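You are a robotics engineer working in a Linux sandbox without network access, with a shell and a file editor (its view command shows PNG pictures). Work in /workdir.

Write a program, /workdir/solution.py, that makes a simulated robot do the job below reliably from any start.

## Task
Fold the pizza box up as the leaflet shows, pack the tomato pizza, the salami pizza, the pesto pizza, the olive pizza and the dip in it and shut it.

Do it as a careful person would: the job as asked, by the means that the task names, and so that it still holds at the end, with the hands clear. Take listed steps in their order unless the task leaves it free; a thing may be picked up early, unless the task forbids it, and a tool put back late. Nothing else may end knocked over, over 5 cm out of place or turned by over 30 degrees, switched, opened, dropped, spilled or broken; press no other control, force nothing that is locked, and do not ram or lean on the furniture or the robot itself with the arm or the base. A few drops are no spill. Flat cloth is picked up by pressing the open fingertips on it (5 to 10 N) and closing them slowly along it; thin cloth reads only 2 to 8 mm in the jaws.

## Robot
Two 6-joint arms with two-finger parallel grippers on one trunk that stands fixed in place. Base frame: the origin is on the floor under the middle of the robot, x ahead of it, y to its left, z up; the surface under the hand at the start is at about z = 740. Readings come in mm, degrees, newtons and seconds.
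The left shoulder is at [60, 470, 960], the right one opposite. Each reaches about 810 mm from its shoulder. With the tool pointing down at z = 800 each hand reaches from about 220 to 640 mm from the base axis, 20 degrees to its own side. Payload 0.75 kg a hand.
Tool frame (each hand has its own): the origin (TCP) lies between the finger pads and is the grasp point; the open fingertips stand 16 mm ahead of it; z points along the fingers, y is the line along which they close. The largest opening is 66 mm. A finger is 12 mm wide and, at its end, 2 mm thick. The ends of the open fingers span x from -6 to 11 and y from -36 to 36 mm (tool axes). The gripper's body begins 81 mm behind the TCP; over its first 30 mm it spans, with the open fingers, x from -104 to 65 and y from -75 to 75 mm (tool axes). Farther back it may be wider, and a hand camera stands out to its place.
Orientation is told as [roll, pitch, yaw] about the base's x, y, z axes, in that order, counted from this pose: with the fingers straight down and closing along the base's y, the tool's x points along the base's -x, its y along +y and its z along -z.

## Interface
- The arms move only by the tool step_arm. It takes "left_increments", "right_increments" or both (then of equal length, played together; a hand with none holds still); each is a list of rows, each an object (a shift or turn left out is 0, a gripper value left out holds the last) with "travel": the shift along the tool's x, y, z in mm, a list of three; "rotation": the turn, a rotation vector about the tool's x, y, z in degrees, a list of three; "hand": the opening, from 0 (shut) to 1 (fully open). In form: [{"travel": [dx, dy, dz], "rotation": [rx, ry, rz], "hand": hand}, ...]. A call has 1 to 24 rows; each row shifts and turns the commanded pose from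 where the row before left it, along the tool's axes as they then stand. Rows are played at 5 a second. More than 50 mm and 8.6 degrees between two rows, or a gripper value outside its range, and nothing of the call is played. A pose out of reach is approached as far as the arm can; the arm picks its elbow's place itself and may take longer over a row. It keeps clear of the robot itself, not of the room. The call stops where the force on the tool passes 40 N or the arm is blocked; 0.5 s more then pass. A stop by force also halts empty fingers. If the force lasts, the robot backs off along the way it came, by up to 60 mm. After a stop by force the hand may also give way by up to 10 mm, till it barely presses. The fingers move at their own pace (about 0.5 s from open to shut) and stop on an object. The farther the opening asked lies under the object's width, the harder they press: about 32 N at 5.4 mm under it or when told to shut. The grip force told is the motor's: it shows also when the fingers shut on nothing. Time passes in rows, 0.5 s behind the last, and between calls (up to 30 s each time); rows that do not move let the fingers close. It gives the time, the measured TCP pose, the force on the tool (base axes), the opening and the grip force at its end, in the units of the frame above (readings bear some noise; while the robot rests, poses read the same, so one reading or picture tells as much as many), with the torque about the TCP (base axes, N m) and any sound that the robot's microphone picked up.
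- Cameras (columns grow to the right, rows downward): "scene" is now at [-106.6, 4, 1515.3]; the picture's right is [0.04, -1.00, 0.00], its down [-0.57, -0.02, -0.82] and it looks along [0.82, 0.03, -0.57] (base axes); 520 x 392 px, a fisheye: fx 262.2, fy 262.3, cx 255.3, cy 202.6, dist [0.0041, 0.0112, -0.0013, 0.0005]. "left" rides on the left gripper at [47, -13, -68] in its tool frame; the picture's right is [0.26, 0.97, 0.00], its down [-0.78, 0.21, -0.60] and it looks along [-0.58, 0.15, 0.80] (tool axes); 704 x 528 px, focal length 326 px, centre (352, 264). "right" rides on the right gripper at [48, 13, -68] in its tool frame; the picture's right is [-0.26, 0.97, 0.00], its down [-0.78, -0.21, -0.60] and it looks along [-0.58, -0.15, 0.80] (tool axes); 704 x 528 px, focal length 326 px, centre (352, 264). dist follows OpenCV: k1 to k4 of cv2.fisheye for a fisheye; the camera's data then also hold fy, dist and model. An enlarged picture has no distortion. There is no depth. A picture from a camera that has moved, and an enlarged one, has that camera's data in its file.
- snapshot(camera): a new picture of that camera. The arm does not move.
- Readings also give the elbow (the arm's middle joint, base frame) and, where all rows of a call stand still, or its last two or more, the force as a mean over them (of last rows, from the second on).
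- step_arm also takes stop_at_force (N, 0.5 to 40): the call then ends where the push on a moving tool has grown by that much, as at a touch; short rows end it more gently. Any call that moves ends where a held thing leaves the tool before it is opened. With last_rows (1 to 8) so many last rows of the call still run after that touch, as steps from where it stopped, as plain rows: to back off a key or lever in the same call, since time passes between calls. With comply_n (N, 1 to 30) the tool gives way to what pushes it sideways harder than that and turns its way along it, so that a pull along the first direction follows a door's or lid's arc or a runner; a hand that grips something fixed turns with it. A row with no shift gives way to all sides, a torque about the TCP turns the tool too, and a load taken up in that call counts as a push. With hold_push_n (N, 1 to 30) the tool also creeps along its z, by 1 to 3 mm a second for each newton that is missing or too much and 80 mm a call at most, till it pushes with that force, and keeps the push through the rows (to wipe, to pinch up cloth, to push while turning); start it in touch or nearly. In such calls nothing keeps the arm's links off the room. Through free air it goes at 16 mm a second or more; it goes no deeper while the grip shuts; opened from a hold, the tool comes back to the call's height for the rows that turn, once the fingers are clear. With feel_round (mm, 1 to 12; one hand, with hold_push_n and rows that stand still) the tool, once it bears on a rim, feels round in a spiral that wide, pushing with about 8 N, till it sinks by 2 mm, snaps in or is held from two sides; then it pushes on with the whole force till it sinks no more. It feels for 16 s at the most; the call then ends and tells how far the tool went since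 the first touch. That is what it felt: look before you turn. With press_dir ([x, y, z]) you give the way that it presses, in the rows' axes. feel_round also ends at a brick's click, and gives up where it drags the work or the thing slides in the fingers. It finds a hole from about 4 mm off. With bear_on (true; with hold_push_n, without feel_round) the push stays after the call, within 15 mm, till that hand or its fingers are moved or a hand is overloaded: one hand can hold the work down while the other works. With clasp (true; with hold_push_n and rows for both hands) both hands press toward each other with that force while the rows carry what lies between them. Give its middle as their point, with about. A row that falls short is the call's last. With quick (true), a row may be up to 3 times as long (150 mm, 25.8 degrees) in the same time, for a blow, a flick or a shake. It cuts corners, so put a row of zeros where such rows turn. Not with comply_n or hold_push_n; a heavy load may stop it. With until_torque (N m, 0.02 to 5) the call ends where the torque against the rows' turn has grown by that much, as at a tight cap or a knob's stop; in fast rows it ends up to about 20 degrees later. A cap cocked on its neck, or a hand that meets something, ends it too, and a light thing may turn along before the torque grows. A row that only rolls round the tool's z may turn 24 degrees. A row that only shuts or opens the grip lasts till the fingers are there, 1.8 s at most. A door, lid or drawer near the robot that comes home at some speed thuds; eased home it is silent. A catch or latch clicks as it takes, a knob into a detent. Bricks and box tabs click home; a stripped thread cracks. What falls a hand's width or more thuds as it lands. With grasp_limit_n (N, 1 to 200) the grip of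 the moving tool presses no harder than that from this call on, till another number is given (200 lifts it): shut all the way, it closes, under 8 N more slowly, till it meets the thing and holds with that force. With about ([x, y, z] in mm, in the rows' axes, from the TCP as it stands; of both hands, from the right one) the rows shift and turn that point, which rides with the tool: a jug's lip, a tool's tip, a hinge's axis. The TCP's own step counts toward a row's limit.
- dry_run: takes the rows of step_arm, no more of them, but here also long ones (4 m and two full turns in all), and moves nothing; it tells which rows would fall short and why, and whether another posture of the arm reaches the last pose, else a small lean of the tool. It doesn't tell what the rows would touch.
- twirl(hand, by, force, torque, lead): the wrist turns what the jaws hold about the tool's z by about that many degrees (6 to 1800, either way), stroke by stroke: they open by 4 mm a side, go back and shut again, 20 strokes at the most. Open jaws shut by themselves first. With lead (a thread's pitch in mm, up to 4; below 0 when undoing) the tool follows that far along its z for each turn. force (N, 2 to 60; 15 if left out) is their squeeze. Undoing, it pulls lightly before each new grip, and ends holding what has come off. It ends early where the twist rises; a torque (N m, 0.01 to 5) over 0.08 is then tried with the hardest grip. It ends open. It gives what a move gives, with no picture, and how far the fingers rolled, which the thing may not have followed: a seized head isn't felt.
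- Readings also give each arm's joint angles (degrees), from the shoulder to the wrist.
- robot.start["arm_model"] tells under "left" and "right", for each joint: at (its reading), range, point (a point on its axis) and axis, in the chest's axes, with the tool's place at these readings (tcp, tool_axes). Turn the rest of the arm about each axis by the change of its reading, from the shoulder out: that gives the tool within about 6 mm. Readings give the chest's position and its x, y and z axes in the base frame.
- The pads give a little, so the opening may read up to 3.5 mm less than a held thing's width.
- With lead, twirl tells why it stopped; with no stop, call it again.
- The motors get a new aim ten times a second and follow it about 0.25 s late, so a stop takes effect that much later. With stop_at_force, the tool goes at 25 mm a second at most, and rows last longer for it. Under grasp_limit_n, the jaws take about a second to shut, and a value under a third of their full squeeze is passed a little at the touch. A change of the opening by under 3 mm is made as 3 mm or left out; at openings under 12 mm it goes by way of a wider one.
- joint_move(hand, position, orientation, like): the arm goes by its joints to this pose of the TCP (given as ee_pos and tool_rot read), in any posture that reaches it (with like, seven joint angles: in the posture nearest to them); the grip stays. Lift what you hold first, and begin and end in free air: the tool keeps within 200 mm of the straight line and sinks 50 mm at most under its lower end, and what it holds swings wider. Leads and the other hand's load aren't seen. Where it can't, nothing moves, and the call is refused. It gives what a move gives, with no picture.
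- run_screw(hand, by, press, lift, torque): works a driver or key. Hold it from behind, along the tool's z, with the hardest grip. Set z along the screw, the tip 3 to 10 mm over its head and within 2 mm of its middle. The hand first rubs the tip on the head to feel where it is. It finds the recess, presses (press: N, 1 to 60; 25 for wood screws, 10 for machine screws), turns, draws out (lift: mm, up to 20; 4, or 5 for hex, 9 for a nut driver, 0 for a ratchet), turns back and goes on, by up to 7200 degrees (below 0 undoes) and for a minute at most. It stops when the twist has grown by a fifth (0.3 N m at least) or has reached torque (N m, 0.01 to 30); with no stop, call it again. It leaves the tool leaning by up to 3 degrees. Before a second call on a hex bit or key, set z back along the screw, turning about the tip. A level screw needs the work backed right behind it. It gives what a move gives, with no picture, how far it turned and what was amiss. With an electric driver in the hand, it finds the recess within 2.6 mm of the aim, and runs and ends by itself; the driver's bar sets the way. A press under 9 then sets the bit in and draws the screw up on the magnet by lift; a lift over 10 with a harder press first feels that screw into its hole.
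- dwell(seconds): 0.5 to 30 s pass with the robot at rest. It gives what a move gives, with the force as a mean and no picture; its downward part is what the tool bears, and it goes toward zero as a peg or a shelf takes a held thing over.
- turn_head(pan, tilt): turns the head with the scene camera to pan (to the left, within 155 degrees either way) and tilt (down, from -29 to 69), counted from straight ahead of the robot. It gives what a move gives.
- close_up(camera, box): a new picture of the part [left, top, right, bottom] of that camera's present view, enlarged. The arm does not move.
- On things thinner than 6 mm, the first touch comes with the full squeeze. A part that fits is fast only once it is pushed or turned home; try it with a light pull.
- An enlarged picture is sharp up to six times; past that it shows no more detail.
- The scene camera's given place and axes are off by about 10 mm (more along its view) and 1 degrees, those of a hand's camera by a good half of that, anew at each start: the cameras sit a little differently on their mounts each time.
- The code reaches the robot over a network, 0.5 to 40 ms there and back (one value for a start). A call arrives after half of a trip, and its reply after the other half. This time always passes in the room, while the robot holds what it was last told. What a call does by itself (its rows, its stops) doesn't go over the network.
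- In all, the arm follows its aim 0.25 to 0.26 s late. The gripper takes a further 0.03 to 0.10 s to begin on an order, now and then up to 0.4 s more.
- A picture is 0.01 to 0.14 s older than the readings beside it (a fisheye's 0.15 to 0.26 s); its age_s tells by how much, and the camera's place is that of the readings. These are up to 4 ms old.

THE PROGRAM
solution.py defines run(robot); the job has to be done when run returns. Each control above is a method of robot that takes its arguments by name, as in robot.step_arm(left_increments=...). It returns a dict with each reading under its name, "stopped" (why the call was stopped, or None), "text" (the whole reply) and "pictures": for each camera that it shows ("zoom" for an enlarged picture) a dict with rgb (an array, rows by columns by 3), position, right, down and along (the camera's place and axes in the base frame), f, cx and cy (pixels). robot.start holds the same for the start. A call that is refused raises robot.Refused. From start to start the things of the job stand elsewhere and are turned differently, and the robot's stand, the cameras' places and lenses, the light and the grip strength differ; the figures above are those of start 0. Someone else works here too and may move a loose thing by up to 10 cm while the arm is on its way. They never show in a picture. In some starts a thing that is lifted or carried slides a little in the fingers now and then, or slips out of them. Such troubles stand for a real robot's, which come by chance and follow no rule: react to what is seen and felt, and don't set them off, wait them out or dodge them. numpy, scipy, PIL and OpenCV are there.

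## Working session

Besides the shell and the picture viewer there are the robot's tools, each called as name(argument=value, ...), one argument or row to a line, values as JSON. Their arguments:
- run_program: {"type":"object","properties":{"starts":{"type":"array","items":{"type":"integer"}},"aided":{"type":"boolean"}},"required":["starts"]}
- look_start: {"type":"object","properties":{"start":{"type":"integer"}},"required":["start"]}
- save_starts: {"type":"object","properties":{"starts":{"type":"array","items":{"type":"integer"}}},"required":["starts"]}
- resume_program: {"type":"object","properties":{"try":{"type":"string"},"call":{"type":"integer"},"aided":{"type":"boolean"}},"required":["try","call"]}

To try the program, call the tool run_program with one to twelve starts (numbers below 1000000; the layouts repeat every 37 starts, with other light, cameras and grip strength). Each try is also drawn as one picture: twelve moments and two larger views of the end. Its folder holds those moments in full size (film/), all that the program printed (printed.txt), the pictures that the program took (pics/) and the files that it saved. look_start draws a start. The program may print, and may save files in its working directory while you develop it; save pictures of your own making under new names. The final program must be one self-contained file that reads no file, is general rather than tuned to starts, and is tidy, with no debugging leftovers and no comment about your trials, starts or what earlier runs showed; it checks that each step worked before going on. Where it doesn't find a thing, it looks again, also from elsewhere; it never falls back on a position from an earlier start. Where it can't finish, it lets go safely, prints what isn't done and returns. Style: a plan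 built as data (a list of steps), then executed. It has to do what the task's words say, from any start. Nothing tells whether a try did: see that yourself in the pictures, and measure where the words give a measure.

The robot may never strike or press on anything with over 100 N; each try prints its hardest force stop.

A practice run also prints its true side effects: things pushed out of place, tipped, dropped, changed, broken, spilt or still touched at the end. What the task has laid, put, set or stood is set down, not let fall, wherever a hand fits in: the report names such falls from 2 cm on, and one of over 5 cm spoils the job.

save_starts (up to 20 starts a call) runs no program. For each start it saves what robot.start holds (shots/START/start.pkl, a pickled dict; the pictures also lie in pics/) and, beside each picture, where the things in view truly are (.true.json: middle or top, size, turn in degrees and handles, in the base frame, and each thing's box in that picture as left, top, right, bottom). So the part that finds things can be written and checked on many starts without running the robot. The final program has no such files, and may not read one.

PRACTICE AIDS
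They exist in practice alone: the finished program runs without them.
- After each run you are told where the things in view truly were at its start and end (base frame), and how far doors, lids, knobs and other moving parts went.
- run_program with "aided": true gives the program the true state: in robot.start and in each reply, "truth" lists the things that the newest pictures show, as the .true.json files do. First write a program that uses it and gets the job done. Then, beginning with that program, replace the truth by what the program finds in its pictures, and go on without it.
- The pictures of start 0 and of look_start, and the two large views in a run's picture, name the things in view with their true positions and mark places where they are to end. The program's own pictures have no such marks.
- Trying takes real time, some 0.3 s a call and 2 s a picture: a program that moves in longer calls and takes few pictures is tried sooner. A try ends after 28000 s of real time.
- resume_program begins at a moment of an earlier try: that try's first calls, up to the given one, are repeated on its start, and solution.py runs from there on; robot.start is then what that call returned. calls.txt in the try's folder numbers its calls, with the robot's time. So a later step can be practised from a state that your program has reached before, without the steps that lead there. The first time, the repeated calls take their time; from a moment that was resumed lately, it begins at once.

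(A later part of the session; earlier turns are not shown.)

```bash
cd /workdir; cat dev/ops.py
```

```text
from bot import *
Z=np.zeros(3); I3=np.eye(3)
def P3(T,p): return (T@np.r_[p,1.])[:3]
def up(T,dz): return T_of(I3,[0,0,dz])@T
def shift(*p): return T_of(I3,p)
def low_x(R): return 2.5+5*np.clip(-R[2,0]*8,-1,1)
def st(b,tag,*hs):
    print(b.n,tag,*[f"{h[0]}:e{b.err(h)} F{b.arm[h].force} w{b.arm[h].width} g{b.r[h+'_grasp_force']}" for h in hs],b.angles())
def free(b,h,Ts,w=None,tol=None,**kw):
    if not isinstance(Ts,list): Ts=[Ts]
    ok=b.play({h:[(T,w,Z) for T,_ in b.via(h,Ts,**kw)]})
    if tol: b.settle(h,tol)
    else: b.arm[h].learn()
    return ok
def wait(b,t): b.call('dwell',seconds=t)
def span(a,c,step): return np.linspace(a,c,int(abs(c-a)/step)+2)
def ray(a): return np.array([cosd(a),sind(a)])
def set_of(th,n=1): return 0.65*(th-12*n)
def face(a,L,th,knee=0,r=None):
    """point of the outer face, r from the crease, seen from the pinning fingertip"""
    return np.array([a,-1.5])+knee*ray(th/2)+((L if r is None else r)-knee)*ray(th)+1.5*ray(th-90)
def opening(a,L,th,phi,knee=0):
    e=face(a,L,th,knee); n=ray(th-90)
    w=e@ray(phi)-0.087*(e@ray(phi+90))
    if th>phi+60: w=max(w,e@n/(ray(phi)@n))
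    return w
def rolling(a,L,th0,th1,knee=0,step=6):
    s=max(face(a,L,th0,knee)[1],0); out=[]
    for th in span(th0,th1,step):
        e=face(a,L,th,knee); phi=min(np.degrees(np.arctan2(e[1],e[0])-np.arcsin(min(s/np.hypot(*e),0.9))),50)
        out.append((phi,opening(a,L,th,phi,knee)))
    return out
def pressing(a,L,th0,th1,knee=0,step=6):
    out=[]
    for th in span(th0,th1,step):
        e=face(a,L,th,knee,0.68*L); phi=min(np.degrees(np.arctan2(e[1],e[0])),0.9*(th-th0),49)
        out.append((phi,opening(a,L,th,phi,knee)))
    return out
class Fold:
    """H: origin on the table under the crease, x outward, z up"""
    def __init__(s,b,h,H,L,ys,knee=0,be=0,key=None): s.__dict__.update(locals()); s.arm=b.arm[h]; s.off=np.zeros(3)
    def rot(s,phi): return Ry(-phi)@Rx(s.be)@frame([0,0,-1],y=[s.ys,0,0])
    def byB(s,t,w,x,z): R=s.rot(-t); return s.H@at(R,[s.L+x,0,z],(low_x(R),s.ys*w/2,16.5))
    def byA(s,a,phi,w,z=3.5): R=s.rot(phi); return shift(*s.off)@s.H@at(R,[-a,0,z+1.5*max(sind(phi),0)],(low_x(R),-s.ys*w/2,16.5))
    def force(s,x,z): return s.H[:3,:3]@[-x,0,-z]
    def tipA(s): T=inv(s.H)@s.arm.true(); return P3(T,[low_x(T),-s.ys*s.arm.width/2,16.5])
    def log(s,tag): print(s.b.n,tag,'A',s.tipA(),'F',s.arm.force@s.H[:3,:3],'w',s.arm.width,'g',s.b.r[s.h+'_grasp_force'],s.b.angles())
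    def rebase(s,a,phi):
        """the fingertip is where the card holds it"""
        w=s.arm.width; tip=[2.5,-s.ys*w/2,16.5]; d=(P3(s.arm.true(),tip)-P3(s.byA(a,phi,w),tip))*[0,0,1]; s.off=s.off+d; s.arm.qd=s.arm.joints(shift(*d)@s.arm.goal)
    def run(s,a,path,F,per=4,**kw):
        rows=[(p,w,v) for (p,w),v in zip(path+path[-1:],[None]+[w for p,w in path])]; rec=[]
        for i in range(0,len(rows),per):
            s.b.play({s.h:[(s.byA(a,p,w),v,F) for p,w,v in rows[i:i+per]]},**kw); s.rebase(a,rows[i:i+per][-1][0]); f=s.arm.force@s.H[:3,:3]; rec.append(f"{f[0]:.0f},{f[2]:.0f}")
        print(s.b.n,'run',' '.join(rec),s.off)
    def pry(s,a=9,top=40):
        b,h,L,arm=s.b,s.h,s.L,s.arm; w1=min(L+a,62); w0=min(w1+7,66); t0=np.degrees(np.arcsin(5/w0)); t1=np.degrees(np.arcsin(3/w1))
        free(b,h,s.byB(t0,w0,3,45),w0); free(b,h,s.byB(t0,w0,3,5),tol=1,step=12)
        b.play({h:[(s.byB(t0,w0,x,z),None,s.force(0,f)) for x,z,f in((3,2,0),(3,0.5,1),(1,0.5,2),(-1.5,0.5,2))]+[(s.byB(t0,w,-1.5,0.5),w,s.force(1,3)) for w in span(w0,w1,3)[1:]]+[(s.byB(t1,w1,-1.5,0.5),None,s.force(1,f)) for f in (4,8)]},grasp_limit_n=11); s.log('bite')
        a=-s.tipA()[0]; s.bear(a,-t1,arm.width)
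        return s.roll(a,[-t1,-1,2,*range(5,top,3)],2,L-6)
    def bear(s,a,phi,w):
        s.press=20; s.rebase(a,phi); s.b.play({s.h:[(s.byA(a,phi,w),None,s.force(1,s.press))]}); s.log(f'bear k{s.arm.k:.2f} x{s.arm.extra} b{s.arm.bias}'); s.rebase(a,phi)
    def roll(s,a,phis,per,least,sq=11,pull=2):
        b,h,arm=s.b,s.h,s.arm; rec=[]
        for i in range(0,len(phis),per):
            ps=phis[i:i+per]
            b.play({h:[(s.byA(a,p,arm.width),arm.width-7,s.force(pull,s.press)) for p in ps]},grasp_limit_n=sq); g=b.r[h+'_grasp_force']; s.rebase(a,ps[-1])
            f=arm.force@s.H[:3,:3]; rec.append(f"w{arm.width:.0f} g{g:.0f} F{f[0]:.0f},{f[2]:.0f} k{arm.k:.1f} {b.truth[s.key]['now']:.0f}")
            if arm.width<least or (g<2 and i>per): break
        print(b.n,'roll','|'.join(rec),s.off)
        ok=not(arm.width<least or g<2)
        if ok: wait(b,4)
        s.release(a,ps[-1],arm.width)
        return ok
    def again(s,th,a=8):
        phi=0; w=opening(a,s.L,th,phi,s.knee); s.place(a,phi,min(w+8,66)); s.bear(a,phi,s.arm.width)
        s.b.play({s.h:[(s.byA(a,phi,x),x,s.force(1,s.press)) for x in span(s.arm.width,w+1,4)[1:]]},grasp_limit_n=11); s.rebase(a,phi)
        return s.roll(a,list(span(phi,48,4)),3,0.6*s.L)
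    def release(s,a,phi,w):
        s.b.play({s.h:[(s.byA(a,p,x),x,s.force(0,4)) for p,x in [(phi,x) for x in span(w,66,8)[1:]]+[(p,66) for p in span(phi,20,7)[1:]]]},grasp_limit_n=200)
        T=s.arm.true(); free(s.b,s.h,[up(T,6),T@shift(0,0,-70)])
    def stroke(s,a,path,hold=4):
        w=min(path[0][1]+8,66); s.place(a,path[0][0],w); s.rebase(a,path[0][0])
        ok=s.run(a,[(path[0][0],x) for x in span(w,min(path[0][1],66),8)[1:]]+[(p,min(w,66)) for p,w in path],s.force(0,15)); wait(s.b,hold); s.log('top')
        s.release(a,*path[-1]); return ok
    def place(s,a,phi,w):
        free(s.b,s.h,[s.byA(a,phi,w,70),s.byA(a,phi,w,8)],w,tol=1)
        s.b.play({s.h:[(s.byA(a,phi,w,4),None,Z),(s.byA(a,phi,w),None,s.force(0,8))]})
def fold(b,h,where,L,ys,key,knee=0,goal=88,tries=7,amax=99):
    n=2 if knee else 1; extra=0
    for i in range(tries):
        f=Fold(b,h,crease(look(b,h),*where),L,ys,knee,key=key)
        th=b.truth[key]['now']+(b.truth['wall top']['now'] if knee else 0); print(b.n,'ANGLE',key,th,b.angles())
        if th>goal-3: return True
        if th<8: f.pry()
        elif th<32: f.again(th)
        elif th<min(60,goal-25): f.stroke(9,rolling(9,L,th-3,th+76,knee))
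        else:
            a=min(0.84*L,60-face(0,L,th,knee)[0],amax); f.stroke(a,pressing(a,L,th-3,goal/0.65+12*n+extra+5,knee),8); extra+=5
def pin(b,h,B,p,R,F=14,w=0):
    L=at(R,[*p,3],(low_x(R),0,16.5)); travel(b,h,up(B@L,90),w); free(b,h,up(B@L,6),tol=1.5)
    b.play({h:[(up(B@L,1),None,Z),(B@L,None,[0,0,-F])]})
def unpin(b,h,dz=70): free(b,h,[up(b.arm[h].true(),8),up(b.arm[h].true(),dz)])

def lean(h,deg,yaw=0): return Rx(deg*SIDE[h])@Rz(yaw)@R0
def both(b,goals,w=None,F=Z,step=25,**kw):
    """both hands through their lists of poses, in step with each other"""
    paths={h:[] for h in goals}; last={h:b.arm[h].goal for h in goals}
    for i in range(len(next(iter(goals.values())))):
        n=max(int(max(dist(last[h],goals[h][i])[0]/step,dist(last[h],goals[h][i])[1]/7))+1 for h in goals)
        for h in goals: paths[h]+=[(interp(last[h],goals[h][i],(k+1)/n),w,F) for k in range(n)]; last[h]=goals[h][i]
    return b.play(paths,**kw)
def drag(b,B,G,spots={'right':(0,-60),'left':(0,190)},P=7):
    R={h:lean(h,15) for h in spots}; tipat=lambda h,T,z:at(R[h],P3(T,[*spots[h],z]),(low_x(R[h]),0,16.5))
    both(b,{h:[tipat(h,B,70),tipat(h,B,8)] for h in spots},0)
    for h in spots: b.settle(h,1.5)
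    b.play({h:[(tipat(h,B,4),None,Z),(tipat(h,B,3),None,[0,0,-P])] for h in spots})
    n=int(max(dist(tipat(h,B,3),tipat(h,G,3))[0] for h in spots)/12)+2
    F={h:0.5*P*unit(tipat(h,G,3)[:3,3]-tipat(h,B,3)[:3,3])+[0,0,-P] for h in spots}
    b.play({h:[(tipat(h,interp(B,G,(i+1)/n),3),None,F[h]) for i in range(n)] for h in spots}); 
    for i in range(1):
        for h in spots: F[h]=F[h]-0.7*b.err(h)*[1,1,0]
        b.play({h:[(tipat(h,G,3),None,F[h])]*2 for h in spots})
    both(b,{h:[up(b.arm[h].true(),6),up(b.arm[h].true(),70)] for h in spots})
PARK={'left':T_of(R0,[300,330,950]),'right':T_of(R0,[300,-330,950])}
def park(b,*hs): both(b,{h:[PARK[h]] for h in hs})
def look(b,cam='scene'):
    b.snap(cam); return boxT(b)
def crease(B,yaw,*p): return B@T_of(Rz(yaw),[*p,0])

def reach(h,T):
    q=ik(h,T)
    return -99 if q is None else min((q-LIM[:,0]).min(),(LIM[:,1]-q).min(),q[2]-18)
def ear(b,h,B,su,sv,side,now,top=146,r=42,z=36,tilt=0):
    """su,sv: which corner; the hand takes the ear by its faces from above and turns it about its crease"""
    hinge=lambda a:B@about([su*86.5,0,1.5],[0,-su,0],np.interp(a,[now,now+30],[side,min(side,89)]))@about([0,sv*88.3,1.5],[sv,0,0],a)
    best=None
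    for f in (1,-1):
        L=at(frame([-su,0,0],y=[0,0,f]),[su*(86.5+z),sv*(88.3+r),1.5])
        m=min(reach(h,hinge(a)@L) for a in span(now,top,10)); q=np.array([ik(h,hinge(a)@L) for a in span(now,top,10)]) if m>-99 else None
        if q is not None and abs(np.diff(q,axis=0)).max()>60: m=-50
        if best is None or m>best[0]: best=m,L
    m,L=best; T=lambda a:hinge(a)@L
    travel(b,h,T(now)@shift(0,0,-45),24); free(b,h,T(now),tol=1.5)
    b.play({h:[(T(now),0)]},grasp_limit_n=20)
    b.play({h:[(T(a),None) for a in span(now,top,7)[1:]]}); wait(b,6)
    b.play({h:[(T(a),None) for a in span(top,set_of(top),7)[1:]]+[(T(set_of(top)),18)]*3},grasp_limit_n=200)
    free(b,h,T(set_of(top))@shift(0,0,-45)); st(b,'ear',h)
def travel(b,h,T,w=None):
    """by the joints, so that the wrist takes the way that is open to it"""
    a=b.arm[h]; q0=a.qd+a.dq; q1=ik(h,inv(a.base)@T); A=a.goal; n=int(max(dist(A,T)[0]/35,abs(q1-q0).max()/8))+1
    path=[]
    for i in range(1,n+1):
        M=a.base@fk(h,q0+(q1-q0)*i/n); M[:3,3]=A[:3,3]+(T[:3,3]-A[:3,3])*i/n; path.append((M,w,Z))
    b.play({h:path}); a.learn()

def chain(fw,wt,iw,r):
    """outer face of the inner wall, r from its crease"""
    return np.array([0,1.5])+50.1*ray(fw)+6.6*ray(fw+wt)+r*ray(fw+wt+iw)+1.5*ray(fw+wt+iw-90)
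def raise_front(b,h,B,iw,t0=48,s=22,top=92):
    f=Fold(b,h,crease(B,-90,0,-91.7),0,-1); T=f.byB
    travel(b,h,T(t0,66,118,70),66); free(b,h,[T(t0,66,118,15),T(t0,66,112,5)],step=12,tol=1.5); free(b,h,T(t0,66,86,4),step=8)
    pts=[chain(a,0,iw+8,s+6*max(1-a/30,0)) for a in span(0,top,6)]
    for i in range(0,len(pts),4):
        b.play({h:[(T(t0,66,*p),None,f.force(2,0)) for p in pts[i:i+4]]})
    wait(b,3)
    free(b,h,[T(t0,66,30,70),T(t0,66,100,40)]); st(b,'back',h)
def roll_front(b,h,B,fw,iw,zB=36,t0=47):
    f=Fold(b,h,crease(B,-90,0,-91.7),0,-1)
    def pose(a,wt,iw,r,xB,F):
        A=chain(a,wt,iw,r); t=float(np.clip(np.degrees(np.arctan2(A[1]-zB,max(xB-A[0],1))),-2,t0)); w=max((xB-A[0])/cosd(t),0)
        return f.byB(t,w,*(A+w*ray(-t))),w,f.force(*(-F*ray(a+wt+iw+90)))
    keys=[(fw-14,5,iw,36,112,0),(70,5,iw,36,72,0),(90,5,iw,36,25,0),(90,18,32,36,12,0),(91,38,48,36,8,0),(85,15,22,36,16,0),(85,15,22,10,18,0),(90,38,38,10,14,6),(90,65,38,10,14,12),(90,92,38,10,14,14),(90,95,38,10,14,18),(90,92,50,18,8,8),(90,92,58,24,3,6),(90,88,76,29,2,5),(90,90,92,32,1.5,5)]
    T,w,_=pose(*keys[0]); free(b,h,T,w)
    for k0,k1 in zip(keys,keys[1:]):
        k0,k1=np.array(k0),np.array(k1); n=int(max(abs(k1-k0)[:3].sum()/7,abs(k1-k0)[3]/5))+1
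        b.play({h:[pose(*(k0+(k1-k0)*(i+1)/n)) for i in range(n)]},grasp_limit_n=15); st(b,f'roll{k1}',h)
    return f
def ready(b,h,B):
    a=b.arm[h]; free(b,h,up(a.goal,max(860-a.goal[2,3],1)))
    travel(b,h,T_of(R0,[320,B[1,3]-SIDE[h]*190,890]))

def lidpt(beta,gam,s,d=-1.5): return np.array([91.5,1.5])+50*ray(beta)+s*ray(gam)+d*ray(gam+90)
def flappt(beta,gam,th,r,d=-1.5): return lidpt(beta,gam,173.3,0)+r*ray(gam+th)+d*ray(gam+th+90)
def plane(B,p,lam,y=0,z=16.5,u=0):
    """hand leaning lam toward the lid end, the point (2.5,y,z) of the tool at p=(v,z)"""
    return B@at(Rx(-lam)@R0,[u,*p],(2.5,y,z))
def lift_lid(b,B,th,top=62):
    h='left'; T=lambda s,z=0:plane(B,flappt(s,s,th,20,0),90-s-th,0,16.5+z)
    travel(b,h,T(0,45),24); free(b,h,T(0),tol=1.5); b.play({h:[(T(0),0)]},grasp_limit_n=20)
    b.play({h:[(T(s),None) for s in span(0,top,5)[1:]]}); st(b,'lifted',h); wait(b,4)
    b.play({h:[(T(s),None) for s in span(top,set_of(top),6)[1:]]+[(T(set_of(top)),24)]*3},grasp_limit_n=200)
    free(b,h,T(set_of(top),45)); st(b,'lid',h)
def swing(b,B,s0,keys,w=54):
    h='left'
    def pose(gam,s,lam,d): return plane(B,lidpt(min(gam,90),gam,s,d),lam,-w/2)
    if s0 is not None: travel(b,h,pose(*keys[0])@shift(0,0,-50),w); free(b,h,pose(*keys[0]),tol=1.5)
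    for k0,k1 in zip(keys,keys[1:]):
        k0,k1=np.array(k0,float),np.array(k1,float); n=int(max(abs(k1-k0)/[4,8,6,4]))+1
        b.play({h:[(pose(*(k0+(k1-k0)*(i+1)/n)),None,Z) for i in range(n)]}); st(b,f'swing{k1}',h)
def lift_lid(b,B,th,top=90,w=40):
    h='left'
    def T(be,k=1,d=-1.5): return plane(B,flappt(be,be+10*k,th+7*k,24,d),np.interp(be,[0,20,90],[50,50,12]),w/2)
    travel(b,h,T(0,0,-6)@shift(0,0,-45),w); free(b,h,T(0,0,-6),tol=1.5)
    for part in np.array_split(span(0,top,4),3):
        b.play({h:[(T(x,min(x/12,1)),None,Z) for x in part]}); st(b,'lift',h)
    wait(b,4)
    b.play({h:[(T(x,(x-30)/(top-30)),None,Z) for x in span(top,30,5)]}); st(b,'lid',h)
    free(b,h,T(30,0)@shift(0,15,-45)); st(b,'lid',h)

def lid_frame(B,bw,lid): return B@about([0,91.5,1.5],[1,0,0],bw)@about([0,141.5,1.5],[1,0,0],lid)
def wing_grip(Lf,su,th,f,al=25,r=24,v=284):
    return Lf@about([su*82.1,0,1.5],[0,-su,0],th)@at(frame([-su*sind(al),-cosd(al),0],y=[0,0,f]),[su*(82.1+r),v,1.5])
def wing_pinch(Lf,su,th,f,al=28,rho=29,v=276):
    hf=(180-th)/2; bis=np.array([-su*cosd(hf),0,sind(hf)]); m=np.array([su*sind(hf),0,cosd(hf)])
    R=frame(sind(al)*bis-[0,cosd(al),0],y=f*m)
    return Lf@at(R,[su*82.1,v,1.5]+bis*(rho*cosd(hf)-1.5*sind(hf)),(2.5+5*np.sign(R[:,0]@bis),0,16.5)),2*rho*sind(hf)+3*cosd(hf)
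def now(b,k): return b.truth[k]['now']
def lift_lid(b,B,th,top=90,w=40):
    h='left'
    def T(be,k=1,d=-1.5,r=26): return plane(B,flappt(be,be+10*k,th+10*k,r,d),np.interp(be,[0,20,90],[50,50,12]),w/2)
    travel(b,h,up(T(0,0,-6,60),40),w); free(b,h,up(T(0,0,-6,52),-8),tol=1.5); free(b,h,T(0,0,-6),step=8)
    for part in np.array_split(span(0,top,4),3):
        b.play({h:[(T(x,min(x/12,1)),None,Z) for x in part]}); st(b,'lift',h)
    wait(b,4)
    b.play({h:[(T(x,(x-30)/(top-30)),None,Z) for x in span(top,30,5)]}); st(b,'lid',h)
    free(b,h,T(30,0)@shift(0,15,-45)); st(b,'lid',h)
def wing1(b,su,top=118):
    h='left'; Lf=lid_frame(look(b),now(b,'back wall'),now(b,'lid')); T=lambda a:wing_grip(Lf,su,a,-1)
    travel(b,h,T(0)@shift(0,0,-50),24); free(b,h,T(0),tol=1.5); st(b,'at',h)
    b.play({h:[(T(0),0)]},grasp_limit_n=28); st(b,'grip',h)
    for part in np.array_split(span(0,top,7)[1:],3): b.play({h:[(T(a),None) for a in part]}); st(b,'turn',h)
    wait(b,4)
    b.play({h:[(T(a),None) for a in span(top,set_of(top),7)[1:]]+[(T(set_of(top)),18)]*3},grasp_limit_n=200)
    free(b,h,T(set_of(top))@shift(0,0,-50)); st(b,'wing',h)
def wing2(b,su,top=156):
    h='left'; Lf=lid_frame(look(b),now(b,'back wall'),now(b,'lid')); th=now(b,('right' if su>0 else 'left')+' lid wing'); T=lambda a:wing_pinch(Lf,su,a,-1)
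    T0,w0=T(th); travel(b,h,T0@shift(0,0,-50),w0+12); free(b,h,T0,tol=1.5); st(b,'at',h)
    b.play({h:[(T0,w0+5),(T0,w0)]})
    for part in np.array_split(span(th,top,6)[1:],4): b.play({h:[T(a) for a in part]}); st(b,'pinch',h)
    wait(b,6)
    b.play({h:[T(a) for a in span(top,set_of(top),7)[1:]]+[(T(set_of(top))[0],T(set_of(top))[1]+12)]*2})
    free(b,h,T(set_of(top))[0]@shift(0,0,-50)); st(b,'wing',h)
```

```bash
cd /workdir; cat dev/kin.py dev/geom.py; cat vt.py t5.py sv.py design.py
```

```text
import numpy as np
from scipy.spatial.transform import Rotation as Rot
R0=np.diag([-1.,1,-1])
SIDE={'left':-1,'right':1}
def rot_of(rpy): return Rot.from_euler('xyz',rpy,degrees=True).as_matrix()@R0
def rpy_of(R): return Rot.from_matrix(R@R0.T).as_euler('xyz',degrees=True)
def Rz(a):
    c,s=np.cos(np.radians(a)),np.sin(np.radians(a)); return np.array([[c,-s,0],[s,c,0],[0,0,1]])
def Ry(a):
    c,s=np.cos(np.radians(a)),np.sin(np.radians(a)); return np.array([[c,0,s],[0,1,0],[-s,0,c]])
def Rx(a):
    c,s=np.cos(np.radians(a)),np.sin(np.radians(a)); return np.array([[1,0,0],[0,c,-s],[0,s,c]])
def unit(v): v=np.array(v,float); return v/np.linalg.norm(v)
def T_of(R,p):
    T=np.eye(4);T[:3,:3]=R;T[:3,3]=p;return T
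def fk(h,q,full=False):
    s=SIDE[h]; sh=np.array([60,-470.*s,960])
    A=Rz(s*q[0]); B=A@Ry(q[1]); el=sh+B@[60,0,300]
    C=B@Ry(q[2]); wr=el+C@[0,0,300]
    D=C@Rz(s*q[3]); E=D@Ry(q[4]); F=E@Rz(s*q[5]); p=wr+F@[0,0,200]
    if full: return T_of(F,p),np.array([sh,sh,el,wr,wr,wr]),np.array([[0,0,s],A[:,1],A[:,1],s*C[:,2],D[:,1],s*E[:,2]])
    return T_of(F,p)
LIM=np.array([[-175,175],[-104,70],[2,178],[-175,175],[-105,126],[-175,175]])
def ik(h,T,flip=False):
    s=SIDE[h]; w=T[:3,3]-200*T[:3,2]-[60,-470.*s,960]
    az=np.degrees(np.arctan2(w[1],w[0])); r=np.hypot(w[0],w[1]); d=np.hypot(r,w[2]); L=np.hypot(60,300)
    c=(d*d-L*L-9e4)/(600*L)
    if abs(c)>1: return None
    b=np.arccos(c); up=np.degrees(np.arctan2(r,w[2])-np.arctan2(300*np.sin(b),L+300*np.cos(b)))
    q2=up-11.31; q4=np.degrees(b)+11.31
    M=(Rz(az)@Ry(q2+q4)).T@T[:3,:3]
    g=-1 if flip else 1
    q6=g*np.degrees(np.arccos(np.clip(M[2,2],-1,1))); q5=np.degrees(np.arctan2(g*M[1,2],g*M[0,2])); q7=np.degrees(np.arctan2(g*M[2,1],-g*M[2,0]))
    return np.array([s*az,q2,q4,s*q5,q6,s*q7])
def margin(h,T):
    q=ik(h,T)
    if q is None: return -99
    return min((q-LIM[:,0]).min(),(LIM[:,1]-q).min(),q[2]-20)
def frame(z,x=None,y=None):
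    z=unit(z)
    if x is not None: y=unit(np.cross(z,x)); x=np.cross(y,z)
    else: x=unit(np.cross(y,z)); y=np.cross(z,x)
    return np.stack([x,y,z],1)
def q6(r,h): return np.delete(np.array(r[h+'_joint angles'],float),2)
def pose(r,h): return T_of(rot_of(r[h+'_tool_rot']),r[h+'_ee_pos'])
def interp(A,B,t):
    rv=Rot.from_matrix(A[:3,:3].T@B[:3,:3]).as_rotvec()
    return T_of(A[:3,:3]@Rot.from_rotvec(rv*t).as_matrix(),A[:3,3]+(B[:3,3]-A[:3,3])*t)
def dist(A,B):
    return np.linalg.norm(A[:3,3]-B[:3,3]),np.degrees(np.linalg.norm(Rot.from_matrix(A[:3,:3].T@B[:3,:3]).as_rotvec()))
def row(A,B):
    D=np.linalg.inv(A)@B
    return {'travel':[float(v) for v in D[:3,3]],'rotation':[float(v) for v in Rot.from_matrix(D[:3,:3]).as_rotvec(degrees=True)]}
from kin import *
from scipy.spatial import ConvexHull
import itertools,functools
def box(x,y,z): return np.array(list(itertools.product(x,y,z)),float)
def fill(V,step=7):
    H=ConvexHull(V); P=[V]
    for s in H.simplices:
        a,b,c=V[s]; n=int(max(np.linalg.norm(a-b),np.linalg.norm(a-c),np.linalg.norm(c-b))/step)+1
        P.append(np.array([a+(b-a)*i/n+(c-a)*j/n for i in range(n+1) for j in range(n+1-i)]))
    P=np.vstack(P); _,i=np.unique(np.round(P/(step*0.6)),axis=0,return_index=True)
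    return np.unique(np.round(H.equations,5),axis=0),np.vstack([V,P[i]])
@functools.lru_cache(None)
def hand(h,w):
    parts={}
    for s in (1,-1):
        V=np.vstack([box((-2.5,7.5),(0,1.5),(16.5,)),box((-19,21),(3.5,21),(-30,))]); V[:,1]=s*(V[:,1]+w/2); parts['tip+' if s>0 else 'tip-']=fill(V,3.5)
        V=np.vstack([box((-19,21),(3.5,21),(-30,)),box((-28,28),(4,26.5),(-48,-75))]); V[:,1]=s*(V[:,1]+w/2); parts['fin+' if s>0 else 'fin-']=fill(V)
    m=SIDE[h]
    parts['rail']=fill(box((-22,22),(-76,76),(-100,-75)),10)
    parts['cam']=fill(np.vstack([box((43,65),(3*m,26*m),(-94,-70)),box((20,),(-5,15*m),(-115,-100))]),10)
    parts['dummy']=fill(np.vstack([box((-118,-65),(-21,21),(-140,-97)),box((-104,-30),(-21,21),(-125,-90))]),12)
    parts['motor']=fill(box((-33,33),(-33,33),(-235,-100)),14)
    return parts
def sdf(E,P): return (P@E[:,:3].T+E[:,3]).max(1)
def xf(T,P): return P@T[:3,:3].T+T[:3,3]
def placed(parts,T):
    return {k:(np.c_[E[:,:3]@T[:3,:3].T,E[:,3]-(E[:,:3]@T[:3,:3].T)@T[:3,3]],xf(T,P)) for k,(E,P) in parts.items()}
def gaps(A,B,lim=30):
    out={}
    for a,(Ea,Pa) in A.items():
        for b,(Eb,Pb) in B.items():
            if (Pa.min(0)-Pb.max(0)).max()>lim or (Pb.min(0)-Pa.max(0)).max()>lim: continue
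            d=min(sdf(Eb,Pa).min(),sdf(Ea,Pb).min())
            if d<lim: out[a+'/'+b]=round(float(d),1)
    return dict(sorted(out.items(),key=lambda x:x[1]))
LINK=fill(box((-32,32),(-32,32),(0,300)),20)
def arm_parts(h,T,w):
    P=placed(hand(h,round(w)),T); q=ik(h,T)
    if q is not None:
        _,J,A=fk(h,q,True); P.update(placed({'fore':LINK},T_of(frame(J[3]-J[2],y=A[2]),J[2])))
    return P
def turn(p,axis,deg):
    R=Rot.from_rotvec(unit(axis)*deg,degrees=True).as_matrix(); p=np.array(p,float); return T_of(R,p-R@p)
def slab(pts): return fill(np.array([(u,v,z) for u,v in pts for z in (0,3)],float),6)
def sym(pts): return pts+[(-u,v) for u,v in pts]
PAN={'base':(None,None,None,slab(sym([(86.5,-91.7),(86.5,91.5)]))),
 'fw':('base',(0,-91.7,1.5),(-1,0,0),slab(sym([(88,-91.7),(88,-141.8)]))),
 'wt':('fw',(0,-141.8,1.5),(-1,0,0),slab(sym([(84,-141.8),(84,-148.4)]))),
 'iw':('wt',(0,-148.4,1.5),(-1,0,0),slab(sym([(84,-148.4),(81,-196.4),(65,-199.4)]))),
 'bw':('base',(0,91.5,1.5),(1,0,0),slab(sym([(86,91.5),(86,141.5)]))),
 'lid':('bw',(0,141.5,1.5),(1,0,0),slab(sym([(82,141.5),(82,314.8)]))),
 'flap':('lid',(0,314.8,1.5),(1,0,0),slab(sym([(77,314.8),(65,356.3)])))}
for n,s in (('r',1),('l',-1)):
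    m=lambda pts:slab([(s*u,v) for u,v in pts])
    PAN[n+'s']=('base',(s*86.5,0,1.5),(0,-s,0),m([(86.5,-90),(86.5,90),(136.5,-90),(136.5,90)]))
    PAN[n+'fe']=(n+'s',(0,-88.3,1.5),(-1,0,0),m([(89.6,-88.3),(134.4,-88.3),(134.4,-129),(124,-148),(89.6,-148)]))
    PAN[n+'be']=(n+'s',(0,88.3,1.5),(1,0,0),m([(89.6,88.3),(134.4,88.3),(134.4,128),(124,146),(89.6,146)]))
    PAN[n+'lw']=('lid',(s*82.1,0,1.5),(0,-s,0),m([(82,150),(98,157),(110,169),(119,183),(123.8,195),(123.8,292.5),(82,308.5)]))
def panelT(name,ang):
    par,p,ax,_=PAN[name]
    return np.eye(4) if par is None else panelT(par,ang)@turn(p,ax,ang.get(name,0))
def blank(B,ang):
    out={}
    for n in PAN: out.update(placed({n:PAN[n][3]},B@panelT(n,ang)))
    return out
TABLE={'table':(np.array([[0,0,1,-740.]]),box((-1000,2000),(-2000,2000),(740,700))),'deck':fill(box((-100,174),(-560,560),(700,836)),40)}
def report(poses,B=None,ang={},lim=12):
    """poses {h:(T,w)}"""
    P={h:arm_parts(h,T,w) for h,(T,w) in poses.items()}; out=[]
    for h,(T,w) in poses.items():
        g=gaps(P[h],{**TABLE,**(blank(B,ang) if B is not None else {})},lim)
        out.append(f"{h[0]}: m{margin(h,T):.0f} "+' '.join(f'{k}={v}' for k,v in list(g.items())[:6]))
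    if len(P)==2: out.append('hh: '+' '.join(f'{k}={v}' for k,v in list(gaps(P['left'],P['right'],40).items())[:2]))
    return ' | '.join(out)
def render(poses,B,ang,views=((0,90),(0,0),(90,0),(35,30)),size=420,span=560,centre=None):
    import cv2
    parts=[(v[1],(190,190,190)) for v in blank(B,ang).values()]
    for h,(T,w) in poses.items(): parts+=[(v[1],(200,120,60) if h=='left' else (60,120,200)) for v in arm_parts(h,T,w).values()]
    c=(B@[0,30,70,1])[:3] if centre is None else centre; ims=[]
    for az,el in views:
        R=Rz(az)@Ry(el); im=np.full((size,size,3),255,np.uint8)
        for P,col in sorted(parts,key=lambda p:-((p[0].mean(0)-c)@R)[0]):
            q=(P-c)@R; xy=(size/2-q[:,1:]*size/span).astype(np.int32); H=cv2.convexHull(xy)
            ov=im.copy(); cv2.fillConvexPoly(ov,H,col); im=cv2.addWeighted(ov,0.7,im,0.3,0); cv2.polylines(im,[H],True,(0,0,0),1)
        ims.append(im)
    return np.hstack(ims)
import sys,pickle,time,json;sys.path.insert(0,'src')
from c_vision import *
from mont import mont
np.set_printoptions(precision=2,suppress=True,linewidth=200)
def draw(view,box,gain=None):
    im=view.rgb[...,::-1]; im=np.uint8(np.clip(im*(gain or 200/np.percentile(im,90)),0,255)).copy()
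    index,points,xy,n,scale=view.rims(box)
    if len(index):
        off,wood=view.find_edges(xy,n,np.clip(1.5*scale,1.8,45))
        for p,o,w in zip(xy,off,wood): cv2.circle(im,(int(p[0]),int(p[1])),1,(0,255,0) if np.isfinite(o) else (0,0,255) if w else (255,100,0),-1)
    return im
from vt import *
def tool_read(r,h): return pose(Rotation.from_euler('xyz',r[h+'_tool_rot'],degrees=True).as_matrix()@DOWN,r[h+'_ee_pos'])
ALL={}
for s in (2,9,10,11):
    d=pickle.load(open(f'runs/069_start{s}/data.pkl','rb')); t=d['truth']['pizza box']
    p=d['pics'][1][2]; v=View(p,stated_camera(p)); t0=time.time()
    b=Fit([v],search_place([v],Box(on_table(325,-50,0)),160,40,10),[.01,.01,10,20,20,.01],radii=(15,10,6,4)).box
    ims=[];rec=[]
    for h,r,p in d['pics']:
        if h not in SIDE: continue
        v=View(p,stated_camera(p)); b1=search_place([v],b,72,10,8); f=Fit([v],b1,[3,3,5,30,30,12],radii=(20,14,10,7,5,3,2,1.5,1.5))
        print(s,h,f.matched.sum(),f.missing.sum(),round(f.rms,2),f.sound(60),f.doubt,rotation_vector(b.frame[:3,:3].T@f.box.frame[:3,:3]),f.box.frame[:3,3]-b.frame[:3,3])
        ims.append(draw(v,f.box)); rec.append((h,r,p,f))
    print(time.time()-t0); ALL[s]=(b,rec,t,d['pics'][1][2])
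    mont(ims,6,260,out=f'm{s}.png')
pickle.dump(ALL,open('all5.pkl','wb'))
import sys,pickle;sys.path.insert(0,'dev')
from bot import *
from scipy.optimize import least_squares
np.set_printoptions(precision=2,suppress=True,linewidth=200)
rows=[]
for s in (2,9,10,11):
    d=pickle.load(open(f'runs/069_start{s}/data.pkl','rb'))
    for h in SIDE:
        L=[l for l in d['log'] if l[0]==h]
        for l in L[2:]: rows.append((s,h,l[1],l[2],l[3],l[4],l[5],l[6]))
def basis(h,q):
    T,P,A=fk(h,q,True); g=np.array([0,0,-0.0098]); out=np.zeros((6,5))
    for k,(v,n) in enumerate(((P[2]-P[1],2),(P[3]-P[2],3),(100*T[:3,2],6),(100*T[:3,0],6),(100*T[:3,1]*SIDE[h],6))): out[:n,k]=A[:n]@np.cross(v,g)
    return out
Bz=np.array([basis(r[1],r[5]) for r in rows]); E=np.array([r[5]-r[6] for r in rows]); S=np.array([r[4] for r in rows])
key=np.array([f'{r[0]}{r[1][0]}' for r in rows]); tag=np.array([r[2] for r in rows])
for j in range(6):
    g=Bz[:,j]@[1.9,1.3,1,-.15,0]
    X=np.c_[Bz[:,j],np.ones(len(E)),-S[:,j],-S[:,j]*abs(g)]
    r=least_squares(lambda x:np.r_[X@x-E[:,j],x*1e-3],np.zeros(8),loss='soft_l1',f_scale=0.1); res=-r.fun[:-8]
    print(j,r.x,'sd',res.std().round(2),'mad',(1.48*np.median(abs(res))).round(2),'travel',res[tag=='travel'].std().round(2),'small',res[tag=='small'].std().round(2))
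    print('   per run mean',np.array([res[key==k].mean() for k in dict.fromkeys(key)]),'fric',np.array([-(res*S[:,j])[key==k].mean() for k in dict.fromkeys(key)]))
    print('   seq',res[key=='9l'][:22])
R=np.zeros_like(E)
for j in range(6):
    g=Bz[:,j]@[1.9,1.3,1,-.15,0]
    X=np.c_[Bz[:,j],np.ones(len(E)),-S[:,j],-S[:,j]*abs(g)]
    r=least_squares(lambda x:np.r_[X@x-E[:,j],x*1e-3],np.zeros(8),loss='soft_l1',f_scale=0.1); R[:,j]=-r.fun[:-8]
tip=np.array([(fk(r[1],r[5])-fk(r[1],r[5]-x))[:3,3] for r,x in zip(rows,R)]); print('tip sd',tip.std(0),np.percentile(np.linalg.norm(tip,axis=1),[50,90,99]))
print(np.corrcoef(R.T))
Q=np.array([r[3] for r in rows]); D=np.diff(Q,axis=0,prepend=Q[:1])
import cv2
im=np.full((800,1800,3),255,np.uint8)
for j in range(6):
    print(j,'autocorr',np.corrcoef(R[1:,j],R[:-1,j])[0,1].round(2))
    for i in range(len(R)):
        cv2.circle(im,(int(j*300+150+np.arcsinh(D[i,j])*28),int(200-R[i,j]*200)),2,(0,0,255) if tag[i]=='small' else (255,0,0),-1)
        if key[i]=='9l': cv2.circle(im,(int(j*300+150+(rows[i][5][j]-np.median(Q[key=='9l',j]))*(3 if j<5 else 1)),int(600-R[i,j]*200)),3,(0,0,255) if S[i,j]>0 else (255,0,0),-1)
    cv2.line(im,(j*300,0),(j*300,800),(0,0,0))
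cv2.imwrite('m.png',im)
F=np.array([r[7] for r in rows])
import sys,pickle;sys.path.insert(0,'dev')
from ops import *
import geom,vis0,cv2
rng=np.random.default_rng(0)
CAL=pickle.load(open('dev/cal_start0.pkl','rb'))
def tilt(rx,ry,yaw): return Rot.from_rotvec([rx,ry,0],degrees=True).as_matrix()@Rz(yaw)@R0
NOM=T_of(Rz(0),[325,-50,740])
Bs=[NOM]+[T_of(Rz(a),[x,y,740]) for x,y,a in ((289,62,-27),(301,-15,29),(325,-169,18),(386,-163,-9),(271,4,1),(348,-74,-21))]
def ok(h,T):
    q=ik(h,T)
    if q is None or q[2]<40 or q[2]>150 or abs(q[4])<25 or q[4]>112 or abs(q[3])>120 or abs(q[5])>160: return False
    return 250<T[0,3]<500 and T[2,3]>835 and T[2,3]-16>800 and P3(T,[0,0,-130])[0]>190 and T[1,3]*SIDE[h]<300
def aimed(h,B,c):
    R=tilt(*c[2:5]); M=CAL[h]['mount']
    for k in (1,.75,.5,.25,0):
        T=at(R,P3(interp(NOM,B,k),[c[0],c[1],0]),P3(M,[0,-0.25*c[5],c[5]]))
        if ok(h,T): return T
def fingers(h):
    M=CAL[h]['mount']; m=np.zeros((528,704),np.uint8); p=dict(f=326,cx=352,cy=264)
    for k,(E,P) in geom.hand(h,66).items():
        if k[:3] in('tip','fin'):
            P=P[((P-M[:3,3])@M[:3,2])>8]; cv2.fillConvexPoly(m,cv2.convexHull(vis0.proj(p,M,P).astype(np.int32)),1)
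    return m
MASK={h:fingers(h) for h in SIDE}
def model(h,q,x): return vis0.dT(x[12:18])@fk(h,q+x[:6])
def info(h,B,T):
    q=ik(h,T); M=CAL[h]['mount']; C=T@M; p=dict(f=326,cx=352,cy=264); P=geom.xf(B,np.c_[vis0.SP,np.full(len(vis0.SP),3)]); Q=geom.xf(B,np.c_[vis0.SP+vis0.SN,np.full(len(vis0.SP),3)])
    a=vis0.proj(p,C,P); v=(a>8).all(1)&(a<[696,520]).all(1)&((P-C[:3,3])@C[:3,2]>30)&(P[:,0]>170); v[v]=MASK[h][a[v,1].astype(int),a[v,0].astype(int)]==0
    if v.sum()<60: return np.zeros((18,18)),v.sum()
    n=(vis0.proj(p,C,Q)-a)[v]; n/=np.linalg.norm(n,axis=1,keepdims=True); P=P[v]; a=a[v]
    J=np.array([((vis0.proj(p,C@vis0.dT(e*1e-3),P)-a)*n).sum(1)/1e-3 for e in np.eye(6)]).T
    S=inv(J.T@J/1.0**2+1e-6*np.eye(6))+np.diag([.15,.15,.15,.3,.3,.3])**2
    def d(x):
        E=inv(C)@model(h,q,x)@M@vis0.dT(x[6:12]); return np.r_[Rot.from_matrix(E[:3,:3]).as_rotvec()*100,E[:3,3]]
    G=np.array([d(e*1e-3)/1e-3 for e in np.eye(18)]).T
    return G.T@inv(S)@G,v.sum()
WORK={'right':[at(Ry(a)@Rz(90)@R0,[x,y,743]) for a,x,y in((0,430,-90),(-40,400,-90),(0,270,-130),(40,300,-130))]+[at(Rx(45)@R0,[360,-240,743]),at(Rx(-35)@R0,[345,-140,800]),at(Rx(30)@R0,[560,-150,755])],
 'left':[at(R0,[330,260,743]),at(Rx(-48)@R0,[330,280,743]),at(Rx(-38)@R0,[345,-30,810]),at(Rz(90)@R0,[400,20,780]),at(Rx(-30)@R0,[560,150,755])]}
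OUT={}
for h in SIDE:
    G=np.vstack([np.array([(P3(model(h,ik(h,T),e*1e-3),[0,0,16])-P3(T,[0,0,16]))/1e-3 for e in np.eye(18)]).T for T in WORK[h]])
    cands=[]
    while len(cands)<260:
        r=rng.choice([0,30,45]); az=rng.integers(8)*45
        c=(int(rng.choice([-60,0,60])),int(rng.choice([-150,-80,0,100] if h=='right' else [0,100,200,280])),int(round(r*cosd(az)/5)*5),int(round(r*sind(az)/5)*5),int(rng.integers(8)*45-135),int(rng.choice([170,210,260])))
        if not ok(h,at(tilt(*c[2:5]),P3(NOM,[c[0],c[1],0]),P3(CAL[h]['mount'],[0,-0.25*c[5],c[5]]))): continue
        I=[info(h,B,aimed(h,B,c)) for B in Bs]
        if min(i[1] for i in I)>=80: cands.append((c,np.array([i[0] for i in I])))
    H=np.tile(np.diag(1/np.array([2]*6+[1]*3+[5]*3+[.5]*3+[2]*3)**2),(len(Bs),1,1)); sel=[]
    cost=lambda H:np.sqrt(np.mean([np.trace(G@inv(x)@G.T) for x in H])/len(WORK[h]))
    for i in range(14):
        j=min((k for k in range(len(cands)) if k not in sel),key=lambda k:cost(H+cands[k][1])); sel.append(j); H=H+cands[j][1]; print(h,cands[j][0],round(cost(H),2),ik(h,aimed(h,NOM,cands[j][0])),aimed(h,NOM,cands[j][0])[:3,3])
    OUT[h]=[cands[j][0] for j in sel]
pickle.dump(OUT,open('dev/survey.pkl','wb'))
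```

```bash
cd /workdir; for n in 052 054 055 056 064; do echo "=== $n"; cat runs/${n}_start0/solution.py; done; cat cal4.py | head -80
```

```text
=== 052
import sys
sys.path.insert(0,'/workdir/dev')
from ops import *
def run(robot):
    b=Bot.load(robot,(51,206)); h='right'; ang=lambda k:b.truth[k]['now']
    f=Fold(b,h,crease(boxT(b),0,86.5,-40),50,-1); a=36
    travel(b,h,f.byA(a,0,60,110)); f.stroke(a,pressing(a,50,84,172),6); ready(b,h,boxT(b))
    drag(b,look(b),T_of(Rz(0),[346,0,740])); ready(b,h,boxT(b))
    B=look(b); print(b.angles())
    pin(b,'left',B,(0,60),lean('left',25))
    ear(b,'right',B,1,-1,ang('right side'),ang('right front ear'),top=152)
    ear(b,'right',look(b),-1,-1,95,-40,top=152)
    unpin(b,'left'); ready(b,'left',B); ready(b,h,B); B=look(b); print(b.angles())
    pin(b,'right',B,(0,-30),lean('right',20))
    ear(b,'left',B,1,1,ang('right side'),ang('right back ear'),top=152)
    ear(b,'left',look(b),-1,1,92,-40,top=152)
    unpin(b,'right'); ready(b,'left',B); ready(b,h,B); look(b); print(b.angles())
    drag(b,look(b),T_of(Rz(0),[330,-45,740]),{'right':(0,-120),'left':(0,190)}); ready(b,'left',B); ready(b,h,B)
    fold(b,'right',(-90,0,-141.8),54.6,-1,'inner wall',knee=6.6,goal=14)
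    ready(b,h,B); B=look(b)
    pin(b,'left',B,(0,50),lean('left',22))
    raise_front(b,h,B,17); B=look(b)
    f=roll_front(b,h,B,48,22)
    b.play({h:[(f.byB(0,9.6,1.5,22),0,f.force(0,5))]*3},grasp_limit_n=20); st(b,'down',h)
    look(b)
    b.play({h:[(f.byB(0,9.6,1.5,24),30,Z)]*3},grasp_limit_n=200); st(b,'open',h)
=== 054
import sys
sys.path.insert(0,'/workdir/dev')
from ops import *
def run(robot):
    b=Bot.load(robot,(53,384)); h='right'; B=boxT(b); f=Fold(b,h,crease(B,-90,0,-91.7),0,-1)
    b.play({h:[(f.byB(0,24,8,24),24,Z)]*3},grasp_limit_n=200); st(b,'open',h)
    free(b,h,f.byB(0,24,8,80)); 
    L=lambda z:B@at(R0,[0,-87.5,z])
    free(b,h,[L(75),L(62)],0,tol=1); st(b,'over',h)
    for F in (5,10,15,20,26):
        b.play({h:[(L(53),0,[0,0,-F])]*2}); st(b,f'F{F}',h)
    free(b,h,L(90)); st(b,'off',h); unpin(b,'left'); ready(b,'left',B); ready(b,h,B); look(b); wait(b,10); print(b.angles())
=== 055
import sys
sys.path.insert(0,'/workdir/dev')
from ops import *
def run(robot):
    b=Bot.load(robot,(53,384)); h='right'; B=boxT(b); f=Fold(b,h,crease(B,-90,0,-91.7),0,-1)
    b.play({h:[(f.byB(0,24,8,24),24,Z)]*3},grasp_limit_n=200); st(b,'open',h)
    free(b,h,f.byB(0,24,8,80)); 
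    L=lambda z:B@at(R0,[0,-87.5,z])
    free(b,h,[L(75),L(62)],0,tol=1); st(b,'over',h)
    for F in (5,10,15,18,20):
        b.play({h:[(L(53),0,[0,0,-F])]*2}); st(b,f'F{F}',h)
    free(b,h,L(90)); st(b,'off',h); unpin(b,'left'); ready(b,'left',B); ready(b,h,B); B=look(b); print(b.angles())
    drag(b,B,T_of(Rz(0),[368,-50,740]),{'right':(0,-30),'left':(0,220)}); ready(b,'left',B); ready(b,h,B)
    fold(b,'left',(180,-82.1,245),41.7,-1,'left lid wing',goal=88); ready(b,'left',B)
    fold(b,'left',(0,82.1,245),41.7,1,'right lid wing',goal=88,amax=25); ready(b,'left',B)
    fold(b,'left',(90,0,314.8),41.5,1,'lid flap',goal=70); ready(b,'left',B); look(b); print(b.angles())
=== 056
import sys
sys.path.insert(0,'/workdir/dev')
from ops import *
def run(robot):
    b=Bot.load(robot,(53,384)); h='right'; B=boxT(b); f=Fold(b,h,crease(B,-90,0,-91.7),0,-1)
    b.play({h:[(f.byB(0,24,8,24),24,Z)]*3},grasp_limit_n=200); st(b,'open',h)
    free(b,h,f.byB(0,24,8,80)); 
    L=lambda z:B@at(Rz(90)@R0,[0,-86,z])
    free(b,h,[L(75),L(62)],0,tol=1); st(b,'over',h)
    for F in (5,10,14,17):
        b.play({h:[(L(53),0,[0,0,-F])]*2}); st(b,f'F{F}',h)
    free(b,h,L(90)); st(b,'off',h); unpin(b,'left'); ready(b,'left',B); ready(b,h,B); B=look(b); print(b.angles())
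    drag(b,B,T_of(Rz(0),[368,-50,740]),{'right':(0,-30),'left':(0,220)}); ready(b,'left',B); ready(b,h,B)
    fold(b,'left',(180,-82.1,245),41.7,-1,'left lid wing',goal=88); ready(b,'left',B)
    fold(b,'left',(0,82.1,245),41.7,1,'right lid wing',goal=88,amax=25); ready(b,'left',B)
    fold(b,'left',(90,0,314.8),41.5,1,'lid flap',goal=70); ready(b,'left',B); look(b); print(b.angles())
=== 064
import sys
sys.path.insert(0,'/workdir/dev')
from ops import *
def go(robot):
    b=Bot.load(robot,(62,689)); h='right'; B=boxT(b); R=B[:3,:3]
    T=lambda z:plane(B,(-89,53+z),-45)
    L=lambda gam,d=-1:plane(B,lidpt(90,gam,45,d),np.interp(gam,[155,180],[38,19]),-27)
    S=lambda p:plane(B,p,-32,1.5)
    F=lambda gam,th,dv=0:S(flappt(90,gam,th,41.5)+[2+dv,-14])
    tip=lambda h,y:P3(inv(B)@b.arm[h].true(),[2.5,y,16.5])[1:]
    free(b,h,[T(6),plane(B,(-125,65),-40),F(155,45,-12)],tol=1.5); st(b,'start',h)
    for t0,t1 in ((45,75),(75,100)):
        ths=span(t0,t1,5); f=lambda th:min((th-45)/10,3)
        b.play({h:[(F(155,th),None,R@[0,f(th),0]) for th in ths],'left':[(L(155),None,R@[0,-f(th),0]) for th in ths]}); st(b,'flap',h); print(tip(h,1.5),tip('left',27))
    p0=flappt(90,155,100,41.5)+[2,-14]
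    b.play({h:[(S(p0+(np.array([-77,57])-p0)*t),None) for t in (.33,.66,1)],'left':[(L(155+5*t),None) for t in (.33,.66,1)]}); st(b,'down',h,'left'); print(tip(h,1.5),tip('left',27))
    for g in (164,168,171):
        b.play({'left':[(L(g-2),None,R@[0,-3,-5]),(L(g),None,R@[0,-3,-10])]}); st(b,'down',h,'left')
    look(b)
    P=lambda z:plane(B,(-62,53+z),-20)
    free(b,h,[S((-95,60)),plane(B,(-100,110),-30),P(45)]); st(b,'off',h)
    b.play({h:[(P(z),None,[0,0,-3]) for z in span(45,0,5)]+[(P(0),None,[0,0,-15])]}); st(b,'press',h); wait(b,5)
    free(b,'left',b.arm['left'].goal@shift(0,0,-80)); st(b,'leftoff',h)
    unpin(b,h); st(b,'free',h); wait(b,20); look(b); print(b.angles())
def run(robot):
    try: go(robot)
    except Stop: pass
import sys,pickle,json;sys.path.insert(0,'dev')
from vis0 import *
np.set_printoptions(precision=2,suppress=True,linewidth=200)
X,out=pickle.load(open('cal0b.pkl','rb'))
CAL={}
for hh in SIDE:
    D=[o for o in out if o[0]==hh]
    mounts=[np.linalg.inv(pose(rd,h))@ortho(camT(p)) for h,rd,p,Ct,e in D]
    mount=T_of(Rot.from_matrix([m[:3,:3] for m in mounts]).mean().as_matrix(),np.mean([m[:3,3] for m in mounts],0))
    print(mount)
    def f(x):
        r=[]
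        for h,rd,p,Ct,e in D:
            q=ik(h,pose(rd,h))
            C=T_of(Rot.from_rotvec(x[12:15]/100).as_matrix(),x[15:18])@fk(h,q+x[:6])@mount@dT(x[6:12])
            E=np.linalg.inv(C)@Ct; tip=np.linalg.inv(mount)[:3,3]
            r.append(np.r_[Rot.from_matrix(E[:3,:3]).as_rotvec(degrees=True)*3,C[:3,:3]@(E[:3,:3]@tip+E[:3,3]-tip)])
        return np.r_[np.ravel(r),x[:12]*0.1,x[12:]*1]
    R=least_squares(f,np.zeros(18),loss='soft_l1'); print(R.x,np.sqrt((R.fun[:-18].reshape(-1,6)**2).mean(0)))
    CAL[hh]=dict(dq=R.x[:6],mount=mount@dT(R.x[6:12]),base=T_of(Rot.from_rotvec(R.x[12:15]/100).as_matrix(),R.x[15:18]))
    print(CAL[hh]['mount'][:3,3])
pickle.dump(CAL,open('dev/cal_start0.pkl','wb'))
def ray(h,px,y,p=dict(f=325.9,cx=352,cy=264)):
    M=CAL[h]['mount']; d=M[:3,:3]@[(px[0]-p['cx'])/p['f'],(px[1]-p['cy'])/p['f'],1]; return M[:3,3]+d*(y-M[1,3])/d[1]
z1=json.load(open('runs/006_start0/pics/011_zoom.json'));z2=json.load(open('runs/006_start0/pics/012_zoom.json'))
s=1.1
for px in [(365,292),(414,382),(398,480),(125,480)]: print(ray('right',np.array(px)*s,-33,z1))
for px in [(280,156),(282,273),(407,480),(640,257),(397,328)]: print(ray('right',np.array(px)*s,33,z2))
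for px in [(484,158),(484,191),(704,528),(704,226),(240,222),(254,249),(200,528),(0,377)]: print(px,ray('right',px,33 if px[0]>352 else -33))
```

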